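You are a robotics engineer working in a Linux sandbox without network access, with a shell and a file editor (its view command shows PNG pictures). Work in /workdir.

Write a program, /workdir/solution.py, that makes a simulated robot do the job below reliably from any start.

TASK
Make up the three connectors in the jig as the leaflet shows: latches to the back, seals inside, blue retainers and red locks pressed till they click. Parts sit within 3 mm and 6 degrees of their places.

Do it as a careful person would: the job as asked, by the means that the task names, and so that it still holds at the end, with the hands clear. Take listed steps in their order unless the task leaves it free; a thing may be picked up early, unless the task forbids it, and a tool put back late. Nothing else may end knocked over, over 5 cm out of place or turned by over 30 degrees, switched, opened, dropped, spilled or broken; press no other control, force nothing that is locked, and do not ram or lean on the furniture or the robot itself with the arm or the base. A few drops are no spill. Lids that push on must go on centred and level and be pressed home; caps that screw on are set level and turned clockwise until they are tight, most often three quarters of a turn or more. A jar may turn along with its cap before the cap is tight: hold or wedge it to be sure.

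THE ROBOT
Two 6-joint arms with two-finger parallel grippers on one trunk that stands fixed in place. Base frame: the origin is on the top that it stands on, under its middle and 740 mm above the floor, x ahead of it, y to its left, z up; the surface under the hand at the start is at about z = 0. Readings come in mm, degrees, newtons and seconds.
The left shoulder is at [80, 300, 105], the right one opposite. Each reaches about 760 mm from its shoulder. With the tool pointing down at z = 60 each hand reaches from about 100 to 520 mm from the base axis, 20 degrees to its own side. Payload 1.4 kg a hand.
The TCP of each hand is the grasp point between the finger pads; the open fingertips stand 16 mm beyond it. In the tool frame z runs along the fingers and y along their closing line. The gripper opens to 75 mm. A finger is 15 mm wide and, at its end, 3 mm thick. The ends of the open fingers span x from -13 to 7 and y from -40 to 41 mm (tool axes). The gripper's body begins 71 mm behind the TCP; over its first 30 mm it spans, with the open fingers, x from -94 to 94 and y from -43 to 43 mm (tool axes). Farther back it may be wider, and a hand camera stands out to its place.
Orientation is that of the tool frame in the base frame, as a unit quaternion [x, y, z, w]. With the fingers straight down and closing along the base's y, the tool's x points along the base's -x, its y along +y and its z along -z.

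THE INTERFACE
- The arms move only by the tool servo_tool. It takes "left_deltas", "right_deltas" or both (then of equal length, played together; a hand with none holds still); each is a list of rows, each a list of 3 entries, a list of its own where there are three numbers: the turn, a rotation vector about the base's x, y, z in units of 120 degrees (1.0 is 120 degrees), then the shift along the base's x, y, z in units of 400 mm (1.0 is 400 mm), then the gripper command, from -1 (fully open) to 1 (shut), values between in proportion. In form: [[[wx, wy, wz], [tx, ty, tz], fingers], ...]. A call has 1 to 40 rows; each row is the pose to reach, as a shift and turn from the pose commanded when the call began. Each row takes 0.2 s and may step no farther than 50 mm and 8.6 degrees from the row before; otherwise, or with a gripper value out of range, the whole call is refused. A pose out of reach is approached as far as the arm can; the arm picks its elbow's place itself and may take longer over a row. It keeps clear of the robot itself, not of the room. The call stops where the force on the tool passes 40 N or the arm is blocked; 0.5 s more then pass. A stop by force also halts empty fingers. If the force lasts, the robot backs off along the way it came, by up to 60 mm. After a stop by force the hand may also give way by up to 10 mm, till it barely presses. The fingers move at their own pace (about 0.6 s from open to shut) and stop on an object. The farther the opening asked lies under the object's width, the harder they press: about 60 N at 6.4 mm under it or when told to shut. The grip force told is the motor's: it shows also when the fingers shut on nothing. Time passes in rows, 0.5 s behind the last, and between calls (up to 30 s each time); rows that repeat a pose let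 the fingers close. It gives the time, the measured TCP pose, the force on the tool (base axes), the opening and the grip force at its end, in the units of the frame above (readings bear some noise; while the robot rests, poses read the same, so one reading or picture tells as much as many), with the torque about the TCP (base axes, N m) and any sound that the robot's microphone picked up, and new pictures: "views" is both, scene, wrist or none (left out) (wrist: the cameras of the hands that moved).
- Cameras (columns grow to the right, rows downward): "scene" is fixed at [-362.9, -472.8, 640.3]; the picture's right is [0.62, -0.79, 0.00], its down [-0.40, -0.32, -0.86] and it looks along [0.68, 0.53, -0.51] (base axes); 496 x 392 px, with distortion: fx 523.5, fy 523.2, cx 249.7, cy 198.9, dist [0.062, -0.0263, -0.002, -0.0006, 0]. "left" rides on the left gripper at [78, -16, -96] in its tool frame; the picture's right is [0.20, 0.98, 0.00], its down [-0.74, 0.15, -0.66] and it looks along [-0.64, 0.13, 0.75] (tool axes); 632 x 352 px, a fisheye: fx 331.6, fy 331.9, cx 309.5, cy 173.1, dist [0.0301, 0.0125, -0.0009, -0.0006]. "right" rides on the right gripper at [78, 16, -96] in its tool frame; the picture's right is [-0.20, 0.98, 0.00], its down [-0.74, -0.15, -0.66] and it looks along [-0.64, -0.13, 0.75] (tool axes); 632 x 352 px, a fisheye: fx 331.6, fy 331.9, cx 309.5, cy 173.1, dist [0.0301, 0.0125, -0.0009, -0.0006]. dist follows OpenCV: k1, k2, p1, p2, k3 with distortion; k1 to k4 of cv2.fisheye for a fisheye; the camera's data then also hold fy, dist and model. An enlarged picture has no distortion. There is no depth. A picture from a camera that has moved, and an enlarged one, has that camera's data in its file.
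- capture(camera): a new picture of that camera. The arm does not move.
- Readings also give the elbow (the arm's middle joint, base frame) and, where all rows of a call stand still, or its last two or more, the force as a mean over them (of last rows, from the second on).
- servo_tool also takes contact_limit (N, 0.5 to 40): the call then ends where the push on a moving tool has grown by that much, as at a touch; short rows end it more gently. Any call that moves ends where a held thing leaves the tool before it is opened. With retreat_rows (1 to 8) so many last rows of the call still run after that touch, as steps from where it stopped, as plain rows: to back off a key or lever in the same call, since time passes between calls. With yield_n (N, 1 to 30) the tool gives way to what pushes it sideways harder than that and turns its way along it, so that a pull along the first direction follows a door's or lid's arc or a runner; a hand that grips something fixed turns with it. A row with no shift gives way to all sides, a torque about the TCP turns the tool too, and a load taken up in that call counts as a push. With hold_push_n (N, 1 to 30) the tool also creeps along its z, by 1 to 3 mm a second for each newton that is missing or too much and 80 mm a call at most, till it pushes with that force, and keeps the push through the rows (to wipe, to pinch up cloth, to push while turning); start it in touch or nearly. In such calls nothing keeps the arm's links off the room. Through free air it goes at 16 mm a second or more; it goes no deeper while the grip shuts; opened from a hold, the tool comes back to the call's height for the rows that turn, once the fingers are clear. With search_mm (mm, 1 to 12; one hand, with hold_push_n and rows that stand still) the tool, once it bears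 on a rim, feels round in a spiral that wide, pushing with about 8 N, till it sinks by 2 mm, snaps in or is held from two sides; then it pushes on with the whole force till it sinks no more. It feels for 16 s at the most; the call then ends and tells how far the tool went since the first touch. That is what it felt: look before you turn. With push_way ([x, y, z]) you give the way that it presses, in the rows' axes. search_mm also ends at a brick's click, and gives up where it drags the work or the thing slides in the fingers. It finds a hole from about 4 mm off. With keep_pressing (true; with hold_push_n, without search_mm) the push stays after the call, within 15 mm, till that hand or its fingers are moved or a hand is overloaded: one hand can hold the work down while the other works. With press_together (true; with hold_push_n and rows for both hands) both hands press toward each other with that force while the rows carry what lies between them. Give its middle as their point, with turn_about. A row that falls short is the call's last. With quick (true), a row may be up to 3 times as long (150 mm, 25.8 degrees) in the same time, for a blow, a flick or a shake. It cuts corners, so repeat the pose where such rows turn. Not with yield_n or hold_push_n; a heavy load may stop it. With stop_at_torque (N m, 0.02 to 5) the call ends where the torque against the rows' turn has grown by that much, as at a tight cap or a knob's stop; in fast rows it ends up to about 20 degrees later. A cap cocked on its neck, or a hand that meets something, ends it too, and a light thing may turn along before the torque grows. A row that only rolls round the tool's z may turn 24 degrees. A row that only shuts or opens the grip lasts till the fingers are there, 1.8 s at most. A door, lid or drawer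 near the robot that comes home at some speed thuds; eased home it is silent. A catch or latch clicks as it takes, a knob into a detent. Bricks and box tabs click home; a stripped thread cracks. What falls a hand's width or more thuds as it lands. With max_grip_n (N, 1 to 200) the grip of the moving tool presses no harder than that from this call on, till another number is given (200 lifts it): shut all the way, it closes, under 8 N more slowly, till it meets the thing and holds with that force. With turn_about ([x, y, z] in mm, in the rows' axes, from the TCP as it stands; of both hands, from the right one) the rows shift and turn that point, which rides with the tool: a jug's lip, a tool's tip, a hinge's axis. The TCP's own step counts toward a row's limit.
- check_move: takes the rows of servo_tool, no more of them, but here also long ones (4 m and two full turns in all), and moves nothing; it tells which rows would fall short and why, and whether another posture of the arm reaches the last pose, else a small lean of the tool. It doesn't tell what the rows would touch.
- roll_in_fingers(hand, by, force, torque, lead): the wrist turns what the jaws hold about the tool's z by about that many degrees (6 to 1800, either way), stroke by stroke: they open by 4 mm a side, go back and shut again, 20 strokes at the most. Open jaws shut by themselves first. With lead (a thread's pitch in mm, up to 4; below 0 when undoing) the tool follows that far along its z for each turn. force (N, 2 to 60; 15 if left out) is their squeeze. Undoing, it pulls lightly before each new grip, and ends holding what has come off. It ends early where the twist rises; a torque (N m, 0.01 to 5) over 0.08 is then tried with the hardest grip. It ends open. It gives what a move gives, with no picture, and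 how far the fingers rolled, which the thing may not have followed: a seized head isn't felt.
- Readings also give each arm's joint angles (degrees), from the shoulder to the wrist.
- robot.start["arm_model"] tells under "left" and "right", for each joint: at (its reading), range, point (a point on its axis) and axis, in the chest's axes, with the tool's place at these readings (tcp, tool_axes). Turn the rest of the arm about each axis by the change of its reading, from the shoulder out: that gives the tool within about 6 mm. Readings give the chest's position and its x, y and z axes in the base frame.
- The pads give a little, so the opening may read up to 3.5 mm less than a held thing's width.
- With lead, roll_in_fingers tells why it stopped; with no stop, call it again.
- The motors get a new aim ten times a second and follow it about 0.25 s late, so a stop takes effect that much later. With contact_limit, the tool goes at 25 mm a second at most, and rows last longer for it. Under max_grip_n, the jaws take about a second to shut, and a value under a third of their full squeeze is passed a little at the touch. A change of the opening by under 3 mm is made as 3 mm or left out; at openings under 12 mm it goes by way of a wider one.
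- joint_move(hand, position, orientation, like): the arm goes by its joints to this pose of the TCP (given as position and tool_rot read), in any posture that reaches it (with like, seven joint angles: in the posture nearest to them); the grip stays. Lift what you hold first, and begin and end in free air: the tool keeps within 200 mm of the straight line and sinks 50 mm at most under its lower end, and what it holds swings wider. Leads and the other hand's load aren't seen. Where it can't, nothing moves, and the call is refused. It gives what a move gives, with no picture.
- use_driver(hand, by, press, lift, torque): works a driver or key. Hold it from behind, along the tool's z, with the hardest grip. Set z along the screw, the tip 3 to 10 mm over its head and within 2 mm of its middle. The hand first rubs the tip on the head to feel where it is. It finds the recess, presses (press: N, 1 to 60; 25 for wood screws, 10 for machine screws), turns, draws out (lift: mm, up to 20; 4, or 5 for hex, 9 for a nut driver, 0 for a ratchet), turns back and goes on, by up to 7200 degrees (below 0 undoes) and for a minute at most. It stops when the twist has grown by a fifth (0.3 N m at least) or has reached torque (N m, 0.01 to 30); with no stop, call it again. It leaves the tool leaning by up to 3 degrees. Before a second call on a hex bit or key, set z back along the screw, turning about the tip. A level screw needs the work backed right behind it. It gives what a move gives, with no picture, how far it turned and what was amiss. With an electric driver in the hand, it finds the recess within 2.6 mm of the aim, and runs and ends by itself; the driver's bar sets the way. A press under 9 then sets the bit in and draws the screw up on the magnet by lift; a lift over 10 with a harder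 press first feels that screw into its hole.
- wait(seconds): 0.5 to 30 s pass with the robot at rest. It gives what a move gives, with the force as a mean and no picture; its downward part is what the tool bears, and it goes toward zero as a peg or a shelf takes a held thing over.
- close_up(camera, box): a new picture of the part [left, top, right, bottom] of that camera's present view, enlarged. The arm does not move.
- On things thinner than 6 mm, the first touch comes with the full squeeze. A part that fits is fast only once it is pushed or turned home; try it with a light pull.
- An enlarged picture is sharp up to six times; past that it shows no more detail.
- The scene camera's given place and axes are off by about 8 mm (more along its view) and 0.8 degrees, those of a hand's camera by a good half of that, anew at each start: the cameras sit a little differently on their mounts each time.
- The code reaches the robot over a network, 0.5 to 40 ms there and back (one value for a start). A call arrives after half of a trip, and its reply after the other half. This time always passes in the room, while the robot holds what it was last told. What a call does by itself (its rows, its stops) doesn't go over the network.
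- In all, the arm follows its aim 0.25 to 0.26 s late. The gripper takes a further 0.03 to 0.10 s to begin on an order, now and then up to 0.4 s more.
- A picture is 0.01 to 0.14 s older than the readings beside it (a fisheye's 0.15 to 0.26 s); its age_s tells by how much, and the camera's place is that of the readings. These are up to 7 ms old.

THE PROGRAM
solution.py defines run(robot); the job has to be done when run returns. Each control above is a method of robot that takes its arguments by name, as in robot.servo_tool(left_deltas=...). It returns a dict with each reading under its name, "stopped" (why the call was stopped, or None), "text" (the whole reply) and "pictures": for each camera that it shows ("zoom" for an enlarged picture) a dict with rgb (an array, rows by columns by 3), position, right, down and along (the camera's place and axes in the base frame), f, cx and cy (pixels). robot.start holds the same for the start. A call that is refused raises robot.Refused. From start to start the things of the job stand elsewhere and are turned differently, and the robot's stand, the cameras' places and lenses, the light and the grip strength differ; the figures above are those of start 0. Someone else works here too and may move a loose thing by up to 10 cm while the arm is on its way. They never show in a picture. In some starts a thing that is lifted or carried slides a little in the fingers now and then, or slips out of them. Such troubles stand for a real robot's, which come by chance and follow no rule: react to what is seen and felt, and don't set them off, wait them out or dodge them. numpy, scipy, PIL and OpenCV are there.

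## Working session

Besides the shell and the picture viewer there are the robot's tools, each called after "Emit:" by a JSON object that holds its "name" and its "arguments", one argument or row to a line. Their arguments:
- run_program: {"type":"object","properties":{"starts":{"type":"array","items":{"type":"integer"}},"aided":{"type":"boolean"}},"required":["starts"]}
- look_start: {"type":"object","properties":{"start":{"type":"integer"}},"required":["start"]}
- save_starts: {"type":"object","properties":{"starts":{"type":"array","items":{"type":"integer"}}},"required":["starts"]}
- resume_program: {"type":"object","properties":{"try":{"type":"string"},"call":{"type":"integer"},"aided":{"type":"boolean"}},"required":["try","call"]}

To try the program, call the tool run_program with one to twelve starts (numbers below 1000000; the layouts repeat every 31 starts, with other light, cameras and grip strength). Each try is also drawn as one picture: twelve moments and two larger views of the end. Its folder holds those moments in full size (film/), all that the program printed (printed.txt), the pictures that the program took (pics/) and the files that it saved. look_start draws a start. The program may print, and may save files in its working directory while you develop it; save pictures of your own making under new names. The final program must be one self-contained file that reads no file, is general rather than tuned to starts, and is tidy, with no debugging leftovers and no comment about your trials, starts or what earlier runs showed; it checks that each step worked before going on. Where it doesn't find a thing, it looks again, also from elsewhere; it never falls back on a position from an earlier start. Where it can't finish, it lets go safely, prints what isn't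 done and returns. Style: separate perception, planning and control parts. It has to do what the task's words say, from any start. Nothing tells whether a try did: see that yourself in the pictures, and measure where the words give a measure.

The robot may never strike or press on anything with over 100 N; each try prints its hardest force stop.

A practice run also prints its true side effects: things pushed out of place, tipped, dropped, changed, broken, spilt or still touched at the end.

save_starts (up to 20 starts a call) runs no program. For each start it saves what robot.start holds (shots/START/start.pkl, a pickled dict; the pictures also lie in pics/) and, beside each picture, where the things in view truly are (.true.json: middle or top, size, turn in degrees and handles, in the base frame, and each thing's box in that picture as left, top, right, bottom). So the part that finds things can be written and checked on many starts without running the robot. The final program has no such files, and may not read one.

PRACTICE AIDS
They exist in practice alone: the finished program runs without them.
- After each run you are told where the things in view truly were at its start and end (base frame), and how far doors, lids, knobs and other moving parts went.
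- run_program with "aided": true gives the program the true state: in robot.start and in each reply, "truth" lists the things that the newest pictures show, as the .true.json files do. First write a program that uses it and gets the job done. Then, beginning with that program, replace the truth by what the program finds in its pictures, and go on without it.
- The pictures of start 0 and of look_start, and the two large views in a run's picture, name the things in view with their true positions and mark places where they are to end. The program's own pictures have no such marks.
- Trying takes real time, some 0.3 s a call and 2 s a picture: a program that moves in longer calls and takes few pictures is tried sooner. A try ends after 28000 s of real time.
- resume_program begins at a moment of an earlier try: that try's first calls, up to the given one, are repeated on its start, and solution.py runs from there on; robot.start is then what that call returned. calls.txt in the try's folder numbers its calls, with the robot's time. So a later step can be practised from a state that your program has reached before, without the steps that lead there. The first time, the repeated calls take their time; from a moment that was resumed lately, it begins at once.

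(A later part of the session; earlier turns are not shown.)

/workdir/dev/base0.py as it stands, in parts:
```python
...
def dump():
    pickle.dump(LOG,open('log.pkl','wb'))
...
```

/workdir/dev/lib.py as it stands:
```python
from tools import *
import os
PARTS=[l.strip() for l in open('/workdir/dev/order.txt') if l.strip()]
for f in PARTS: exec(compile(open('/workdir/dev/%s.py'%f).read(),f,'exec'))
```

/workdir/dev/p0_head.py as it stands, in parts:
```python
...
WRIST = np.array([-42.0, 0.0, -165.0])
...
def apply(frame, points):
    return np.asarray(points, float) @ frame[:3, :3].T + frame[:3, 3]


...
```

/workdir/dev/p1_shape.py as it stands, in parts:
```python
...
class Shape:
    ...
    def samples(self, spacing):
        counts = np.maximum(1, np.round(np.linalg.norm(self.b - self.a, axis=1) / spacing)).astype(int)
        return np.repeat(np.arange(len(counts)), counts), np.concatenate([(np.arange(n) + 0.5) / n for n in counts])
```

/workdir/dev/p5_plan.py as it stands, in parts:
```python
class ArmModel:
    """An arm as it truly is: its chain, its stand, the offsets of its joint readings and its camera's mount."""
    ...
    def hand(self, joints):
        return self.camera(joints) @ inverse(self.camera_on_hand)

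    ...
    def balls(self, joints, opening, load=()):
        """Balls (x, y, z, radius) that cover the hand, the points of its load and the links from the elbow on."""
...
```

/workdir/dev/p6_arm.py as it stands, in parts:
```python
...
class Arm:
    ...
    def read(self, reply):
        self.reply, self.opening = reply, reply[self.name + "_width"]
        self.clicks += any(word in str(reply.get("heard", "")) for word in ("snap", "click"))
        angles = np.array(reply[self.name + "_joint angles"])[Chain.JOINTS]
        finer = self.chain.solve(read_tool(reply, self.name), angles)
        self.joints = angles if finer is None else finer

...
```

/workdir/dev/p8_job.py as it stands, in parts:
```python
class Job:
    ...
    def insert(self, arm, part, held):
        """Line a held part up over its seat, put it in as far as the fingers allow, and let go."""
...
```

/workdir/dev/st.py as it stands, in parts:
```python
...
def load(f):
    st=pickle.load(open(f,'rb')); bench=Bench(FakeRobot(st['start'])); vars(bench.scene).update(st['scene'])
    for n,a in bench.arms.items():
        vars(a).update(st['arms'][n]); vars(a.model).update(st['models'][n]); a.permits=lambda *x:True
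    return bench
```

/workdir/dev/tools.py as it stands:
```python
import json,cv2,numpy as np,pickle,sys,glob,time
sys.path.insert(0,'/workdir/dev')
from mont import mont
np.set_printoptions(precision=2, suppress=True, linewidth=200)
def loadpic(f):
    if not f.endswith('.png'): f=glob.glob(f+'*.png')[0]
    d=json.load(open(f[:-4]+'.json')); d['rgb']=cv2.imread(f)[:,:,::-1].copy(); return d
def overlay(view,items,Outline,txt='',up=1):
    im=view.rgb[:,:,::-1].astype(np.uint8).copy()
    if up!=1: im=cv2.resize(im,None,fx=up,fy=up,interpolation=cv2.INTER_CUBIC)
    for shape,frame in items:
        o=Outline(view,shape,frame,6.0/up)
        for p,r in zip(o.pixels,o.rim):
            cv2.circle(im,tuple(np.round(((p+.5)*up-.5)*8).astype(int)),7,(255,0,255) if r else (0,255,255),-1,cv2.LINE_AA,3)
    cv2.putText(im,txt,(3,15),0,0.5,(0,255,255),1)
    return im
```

Emit:
{"name": "run_program", "arguments": {
  "starts": [9,0],
  "aided": true
}}

```text
start 9: the program ran to its end; ended at 52 s after 1303 calls; force stops 0; side effects: none; picture: runs/020_start9/film.png
truly, at the start (base frame, mm): small connector housing middle [367.0, 532.0, 18.0], turned -63.0 degrees; small wire seal middle [205.0, 217.0, 5.0], turned -177.0 degrees; medium connector housing middle [272.0, 400.0, 18.0], turned 22.0 degrees; medium wire seal middle [415.0, 376.0, 5.0], turned -98.0 degrees; large connector housing middle [373.0, 301.0, 18.0], turned 169.0 degrees; large wire seal middle [155.0, 258.0, 5.0], turned 84.0 degrees; small retainer middle [386.0, 81.0, 7.0], turned 0.0 degrees; small latch lock middle [318.0, 276.0, 5.0], turned -1.0 degrees; medium retainer middle [203.0, -71.0, 7.0], turned -19.0 degrees; medium latch lock middle [361.0, 361.0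, 5.0], turned 11.0 degrees; large retainer middle [323.0, -74.0, 7.0], turned 113.0 degrees; large latch lock middle [212.0, 73.0, 5.0], turned -16.0 degrees; brake hub middle [308.0, -325.0, 9.0], turned -180.0 degrees; yellow wire reel middle [315.0, -408.0, 23.0], turned 180.0 degrees; blue wire reel middle [226.0, -325.0, 23.0], turned -180.0 degrees; brake hub middle [371.0, -462.0, 9.0], turned -180.0 degrees
truly, at the end (base frame, mm): small connector housing middle [367.0, 532.0, 18.0], turned -63.0 degrees; small wire seal middle [205.0, 217.0, 5.0], turned -177.0 degrees; medium connector housing middle [272.0, 400.0, 18.0], turned 22.0 degrees; medium wire seal middle [415.0, 376.0, 5.0], turned -98.0 degrees; large connector housing middle [373.0, 301.0, 18.0], turned 169.0 degrees; large wire seal middle [155.0, 258.0, 5.0], turned 84.0 degrees; small retainer middle [386.0, 81.0, 7.0], turned 0.0 degrees; small latch lock middle [318.0, 276.0, 5.0], turned -1.0 degrees; medium retainer middle [203.0, -71.0, 7.0], turned -19.0 degrees; medium latch lock middle [361.0, 361.0, 5.0], turned 11.0 degrees; large retainer middle [323.0, -74.0, 7.0], turned 113.0 degrees; large latch lock middle [212.0, 73.0, 5.0], turned -16.0 degrees; brake hub middle [308.0, -325.0, 9.0], turned -180.0 degrees; yellow wire reel middle [315.0, -408.0, 23.0], turned 180.0 degrees; blue wire reel middle [226.0, -325.0, 23.0], turned -180.0 degrees; brake hub middle [371.0, -462.0, 9.0], turned -180.0 degrees

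start 0: the program ran to its end; ended at 28 s after 1303 calls; force stops 0; side effects: none; picture: runs/020_start0/film.png
truly, at the start (base frame, mm): small connector housing middle [207.0, 123.0, 18.0], turned -84.0 degrees; small wire seal middle [302.0, 362.0, 5.0], turned -124.0 degrees; medium connector housing middle [162.0, 229.0, 18.0], turned 140.0 degrees; medium wire seal middle [266.0, -21.0, 5.0], turned -155.0 degrees; large connector housing middle [202.0, 495.0, 18.0], turned 40.0 degrees; large wire seal middle [243.0, 340.0, 5.0], turned 104.0 degrees; small retainer middle [117.0, -21.0, 7.0], turned -87.0 degrees; small latch lock middle [365.0, 207.0, 5.0], turned -3.0 degrees; medium retainer middle [339.0, -54.0, 7.0], turned -47.0 degrees; medium latch lock middle [281.0, -77.0, 5.0], turned -16.0 degrees; large retainer middle [236.0, -153.0, 7.0], turned -16.0 degrees; large latch lock middle [362.0, -151.0, 5.0], turned 119.0 degrees; brake hub middle [308.0, -375.0, 9.0], turned -180.0 degrees; leaflet middle [567.0, 173.0, 133.0], turned -91.0 degrees; yellow wire reel middle [315.0, -458.0, 23.0], turned 180.0 degrees; blue wire reel middle [226.0, -375.0, 23.0], turned -180.0 degrees
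truly, at the end (base frame, mm): small connector housing middle [207.0, 123.0, 18.0], turned -84.0 degrees; small wire seal middle [302.0, 362.0, 5.0], turned -124.0 degrees; medium connector housing middle [162.0, 229.0, 18.0], turned 140.0 degrees; medium wire seal middle [266.0, -21.0, 5.0], turned -155.0 degrees; large connector housing middle [202.0, 495.0, 18.0], turned 40.0 degrees; large wire seal middle [243.0, 340.0, 5.0], turned 104.0 degrees; small retainer middle [117.0, -21.0, 7.0], turned -87.0 degrees; small latch lock middle [365.0, 207.0, 5.0], turned -3.0 degrees; medium retainer middle [339.0, -54.0, 7.0], turned -47.0 degrees; medium latch lock middle [281.0, -77.0, 5.0], turned -16.0 degrees; large retainer middle [236.0, -153.0, 7.0], turned -16.0 degrees; large latch lock middle [362.0, -151.0, 5.0], turned 119.0 degrees; brake hub middle [308.0, -375.0, 9.0], turned -180.0 degrees; yellow wire reel middle [315.0, -458.0, 23.0], turned 180.0 degrees; blue wire reel middle [226.0, -375.0, 23.0], turned -180.0 degrees; brake hub middle [371.0, -512.0, 9.0], turned -180.0 degrees
```

```bash
cd /workdir; cat > dev/an8.py <<'E'
from lib import *
import re
D=[]
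for s in (9,0):
    start,out=pickle.load(open('/workdir/runs/020_start%d/samples.pkl'%s,'rb')); m=ArmModel(start,'left')
    if s==9: print(m.chain.points, [o[3] for o in out if 'short' in o[3]][:3])
    for j,op,aims,t in out:
        D.append((m,j,op,aims,t))
print(Counter(tuple(sorted(set(re.findall(r'row \d+: ([^;]*);',d[4])))) for d in D).most_common(8))
pickle.dump(D,open('/tmp/D.pkl','wb')) if 0 else None
im=np.full((640,1280,3),255,np.uint8)
for m,j,op,aims,t in D:
    h=m.hand(j); bad='short' in t
    for k,p in enumerate((h[:3,3],apply(h,WRIST))):
        cv2.circle(im,(int(320+640*k-(p[1]-300)),int(320-(p[0]-80))),3,(0,0,255) if bad else (0,160,0),-1)
for k in (0,1):
    for r in (100,150,200,250): cv2.circle(im,(320+640*k,320),r,(0,0,0),1)
cv2.imwrite('/workdir/dev/o.png',im)
E
python dev/an8.py | cut -c1-900
```

```text
[[ 60.  300.   64. ]
 [ 80.  299.8 104.9]
 [192.4 298.8 343.8]
 [444.4 296.7 354.1]
 [481.8 296.4 279. ]
 [441.3 296.4 244.8]] ["left hand would fall short: row 20 (row 20: the arm would meet the robot's body; short by 7.0 mm and 0.0 degrees; no clear posture reaches the last pose from here; it does with the tool turned by [-15.0, 0.0, 0.0] degrees about the base axes)", "left hand would fall short: row 24, 25 (row 24: the arm would meet the robot's body; short by 9.0 mm and 0.0 degrees; no clear posture reaches the last pose from here)", "left hand would fall short: row 20, 21, 22, 23 (row 20: the arm would meet the robot's body; short by 9.0 mm and 1.0 degrees; no clear posture reaches the last pose from here)"]
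[((), 2124), (("the arm would meet the robot's body",), 476)]
```

View /workdir/dev/o.png

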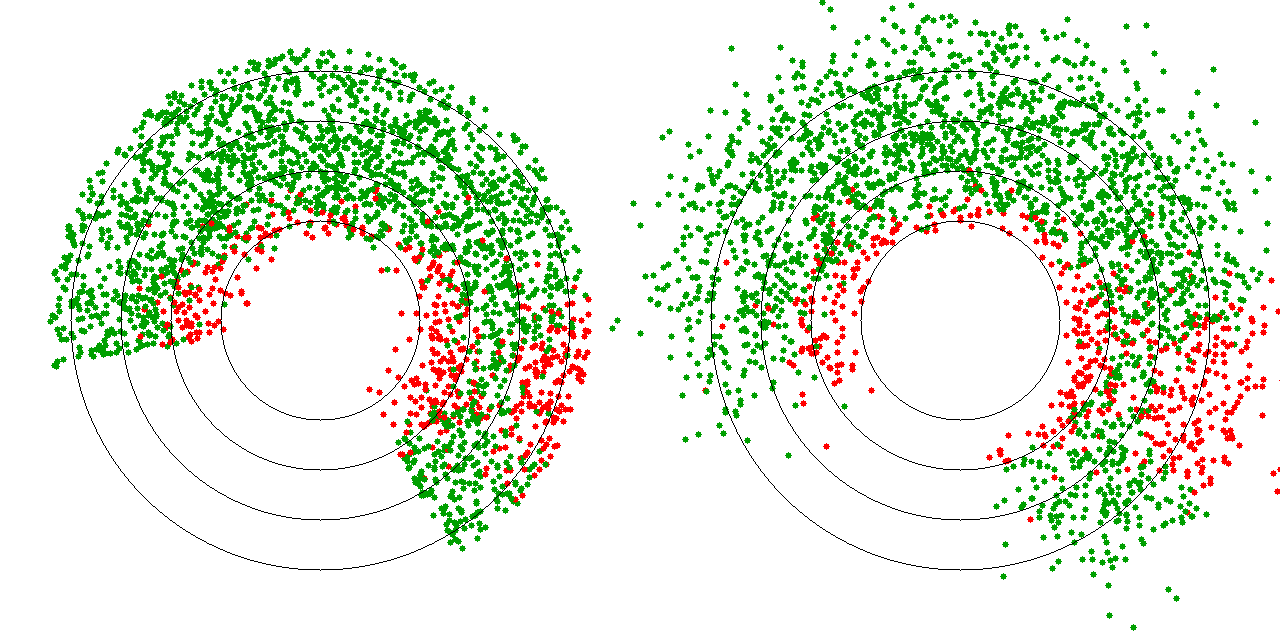

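```bash
cd /workdir; cat > dev/an9.py <<'E'
from lib import *
import re
from scipy.optimize import minimize
S=[]
for s in (9,0):
    start,out=pickle.load(open('/workdir/runs/020_start%d/samples.pkl'%s,'rb')); m=ArmModel(start,'left')
    for j,op,aims,t in out:
        rows=[int(x) for x in re.findall(r'\d+',t.split('short: row')[1].split('(')[0])] if 'short' in t else []
        h=m.hand(j)
        last=bool(rows) and ('no clear posture' in t or rows[-1]==len(aims))
        if rows and not last: 
            S.append((None,j,h,t,rows,len(aims))); continue
        S.append((m.balls(j,op),last,h,j))
print('mid-route only',sum(s[0] is None for s in S),[(s[4],s[5],s[1].round()) for s in S if s[0] is None][:6])
S=[s for s in S if s[0] is not None]
H=np.array([s[2][:3,3] for s in S]); y=np.array([s[1] for s in S])
n=min(len(s[0]) for s in S); B=np.array([s[0][:-9] for s in S]).astype(np.float32)
def boxd(P,c,h):
    b=np.abs(P[...,:3]-c)-h; return np.linalg.norm(np.maximum(b,0),axis=-1)+np.minimum(b.max(-1),0)-P[...,3]
def capd(P,a,b):
    a=np.array(a);b=np.array(b); t=np.clip((P[...,:3]-a)@(b-a)/((b-a)@(b-a)),0,1); return np.linalg.norm(P[...,:3]-a-t[...,None]*(b-a),axis=-1)-P[...,3]
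def fit(sel,f,x0,name):
    Bs=B[sel]; ys=y[sel]
    def loss(x):
        d=f(Bs,x); return np.mean(np.logaddexp(0,np.where(ys,d,-d)/3))
    r=minimize(loss,x0,method='Powell',options=dict(maxfev=500,xtol=0.5)); d=f(Bs,r.x)
    print(name,r.x.round(0),'loss %.3f'%r.fun,'err',((d<0)!=ys).sum(),'of',ys.sum(),'worst refused',np.sort(d[ys])[-4:],'worst allowed',np.sort(d[~ys])[:4]); return d
near=np.hypot(H[:,0]-60,H[:,1]-300)<190
fit(near,lambda P,x:(boxd(P,np.array([60+x[0],300,0]),np.array(x[1:4]))-x[4]).min(1),[0,40,100,60,20],'box')
fit(near,lambda P,x:np.minimum((capd(P,(60+x[0],300-x[1],x[2]),(60+x[0],300+x[1],x[2]))-x[3]).min(1),(capd(P,(60+x[4],300,0),(60+x[4],300,x[5]))-x[6]).min(1)),[0,100,10,45,10,110,55],'caps')
fit(~near&(H[:,1]<200),lambda P,x:np.minimum((capd(P,(x[0],0,0),(x[0],0,x[1]))-x[2]).min(1),(capd(P,(-5,0,100),(-150,0,460))-x[3]).min(1)),[-10,80,60,35],'pole')
E
time python dev/an9.py | cut -c1-700
```

```text
mid-route only 1 [([24], 26, array([113., -11., 139.,  52.,  90., -54.]))]
box [ -4. -15.  24. -21. 123.] loss 0.564 err 166 of 318 worst refused [33.34 35.   36.19 41.25] worst allowed [-39.59 -29.51 -27.2  -25.91]
caps [-9. 79.  6. 65.  6. 86. 70.] loss 0.384 err 130 of 318 worst refused [25.32 30.84 35.27 40.13] worst allowed [-31.36 -29.45 -24.21 -18.78]
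pole [-8. 30. 73. 14.] loss 0.239 err 40 of 156 worst refused [33.45 35.21 46.84 49.22] worst allowed [-29.55 -13.54 -12.26 -11.97]
real	0m34.815s
user	0m34.774s
sys	0m0.132s
```

```bash
cd /workdir; cat >> dev/an9.py <<'E'
E
python - <<'E'
src=open('/workdir/dev/an9.py').read().split("near=np.hypot")[0]
import sys; sys.path.insert(0,'/workdir/dev'); exec(src)
F=np.array([s[2] for s in S]); near=np.hypot(H[:,0]-60,H[:,1]-300)<200
def pts(Fs,a,b,r,n=8):
    L=np.linspace(a,b,n); P=np.einsum('nij,kj->nki',Fs[:,:3,:3],L)+Fs[:,None,:3,3]; return np.concatenate([P,np.full(P.shape[:2]+(1,),r)],-1)
B=F
def hand(Fs,x): return np.concatenate([pts(Fs,(x[0],0,x[1]),(x[2],0,-165),x[3]),pts(Fs,(x[4],0,x[6]),(x[5],0,x[6]),x[7])],1)
def fit(sel,f,x0,name):
    Bs=B[sel]; ys=y[sel]
    loss=lambda x:(lambda d:np.mean(np.logaddexp(0,np.where(ys,d,-d)/3)))(f(Bs,x))
    r=minimize(loss,x0,method='Powell',options=dict(maxfev=6000,xtol=0.1)); d=f(Bs,r.x)
    print(name,r.x.round(0),'loss %.3f'%r.fun,'err',((d<0)!=ys).sum(),'of',ys.sum(),'worst refused',np.sort(d[ys])[-4:],'worst allowed',np.sort(d[~ys])[:4]); return d
fit(near,lambda P,x:boxd(hand(P,x),np.array([60+x[8],300,0]),np.array(x[9:12])).min(1),[0,0,-30,40,-60,60,-90,40,0,40,100,60],'box')
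fit(near,lambda P,x:np.minimum(boxd(hand(P,x),np.array([60+x[8],300,0]),np.array(x[9:12])).min(1),(capd(hand(P,x),(60+x[12],300,0),(60+x[12],300,x[13]))-x[14]).min(1)),[0,0,-30,40,-60,60,-90,40,0,40,100,20,10,110,45],'box+cap')
E
```

```text
mid-route only 1 [([24], 26, array([113., -11., 139.,  52.,  90., -54.]))]
box [  -17.   -35. -2213.   257.    44.   -86.   -85.    37.    -6.   -91.   -44.   -21.] loss 0.393 err 118 of 325 worst refused [44.71 45.96 47.88 50.58] worst allowed [-23.39 -23.24 -15.18 -14.33]
box+cap [ -16.  -21. -174.   67.  -44.   86.  -97.   27.   -8.   21.  103.   31.   -2.  104.   62.] loss 0.291 err 94 of 325 worst refused [37.48 37.5  40.7  47.47] worst allowed [-23.74 -22.67 -20.79 -15.64]
```

```bash
cd /workdir; python - <<'E'
import cv2,numpy as np,re
def find(s,pat):
    return [int(re.search(r'ov(\d+)',l).group(1)) for l in open('/workdir/runs/019_start%d/log.txt'%s) if re.search(pat,l)]
fs=['runs/019_start4/ov/127.jpg','runs/019_start0/ov/087.jpg','runs/019_start0/ov/091.jpg']
print([ (s,l.strip()[:110]) for s in (6,7) for l in open('/workdir/runs/019_start%d/log.txt'%s) if 'track lock2' in l][-8:])
ims=[cv2.resize(cv2.imread(f),(520,520)) for f in fs]; print(cv2.imread(fs[0]).shape)
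cv2.imwrite('dev/o.png',np.hstack(ims))
E
```

```text
[(7, '335  419.1       ov110 track lock2 Fit(0.84/54 <[-6.1 -0.  35.6] yaw91.6 z[-0.11  0.   -0.99]>)'), (7, '335  419.1       ov111 track lock2 Fit(0.37/56 <[-3.  -0.2 36.3] yaw91.9 z[-0.31  0.   -0.95]>)'), (7, '335  419.1       ov112 track lock2 Fit(0.28/61 <[ 2.4 -0.3 33.8] yaw90.6 z[-0.65 -0.01 -0.76]>)'), (7, '335  419.1       ov113 track lock2 Fit(0.11/47 <[ 8.7 -0.8 26.1] yaw90.7 z[-0.76 -0.   -0.66]>)'), (7, '335  419.1       ov114 track lock2 Fit(0.18/65 <[13.3 -1.  20.9] yaw91.0 z[-0.84 -0.02 -0.54]>)'), (7, '338  422.6       ov115 track lock2 Fit(0.96/46 <[-5.6 -0.1 34.8] yaw91.4 z[-0.1   0.01 -1.  ]>)'), (7, '341  427.5       ov117 track lock2 Fit(0.93/45 <[-5.5 -0.1 34.7] yaw91.4 z[-0.1  0.  -1. ]>)'), (7, '343  430.3       ov119 track lock2 Fit(0.95/45 <[-5.4 -0.1 34.5] yaw91.3 z[-0.09  0.   -1.  ]>)')]
(632, 632, 3)
```

View /workdir/dev/o.png

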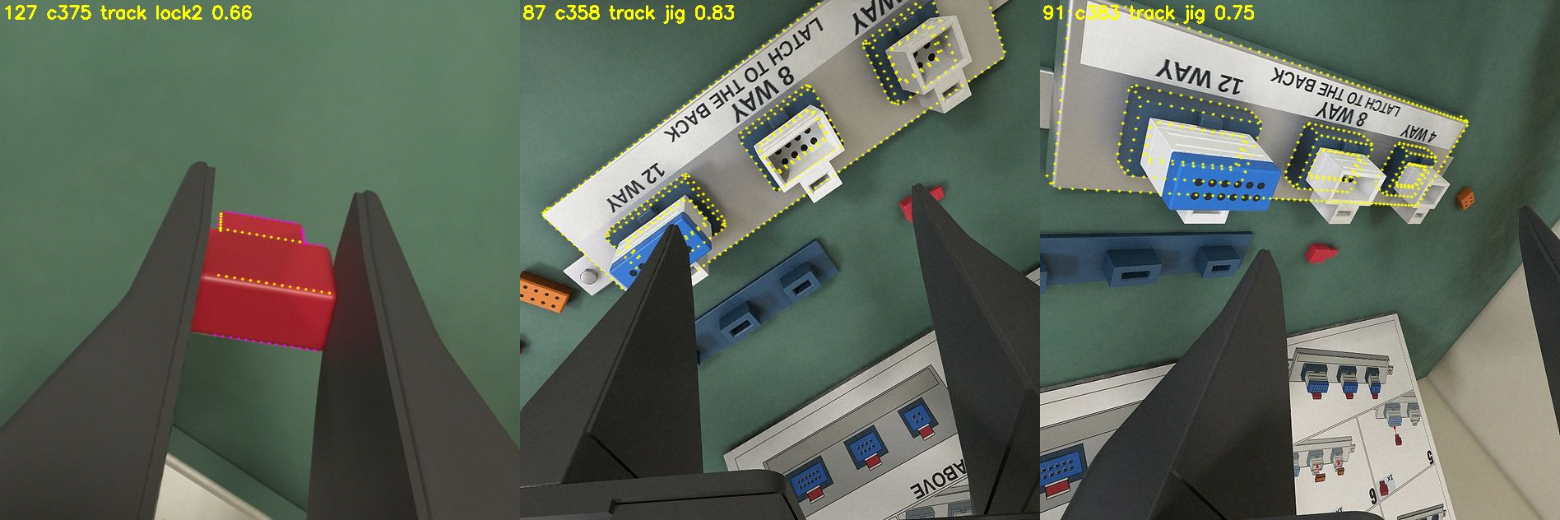

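```bash
cd /workdir; cat dev/t7.py | head -50
```

```text
from lib import *
from collections import Counter
# grasp sanity + planner
for s in (90,-90):
    fr=resting(SHAPES['lock'][0],turn(Z,20)@turn(X,s),np.array([300,100,0.]))
    for g in grasps(('lock',0),fr,True)[:1]+grasps(('lock',0),fr,False)[:1]:
        H=fr@g.frame; print(s,'tongue',-fr[:3,2],'hand x',H[:3,0],'z',H[:3,2],'corners',apply(H,[[7,0,16],[-4,0,16],[-6.3,0,14]])[:,2], (inverse(g.frame))[:3,2])
```

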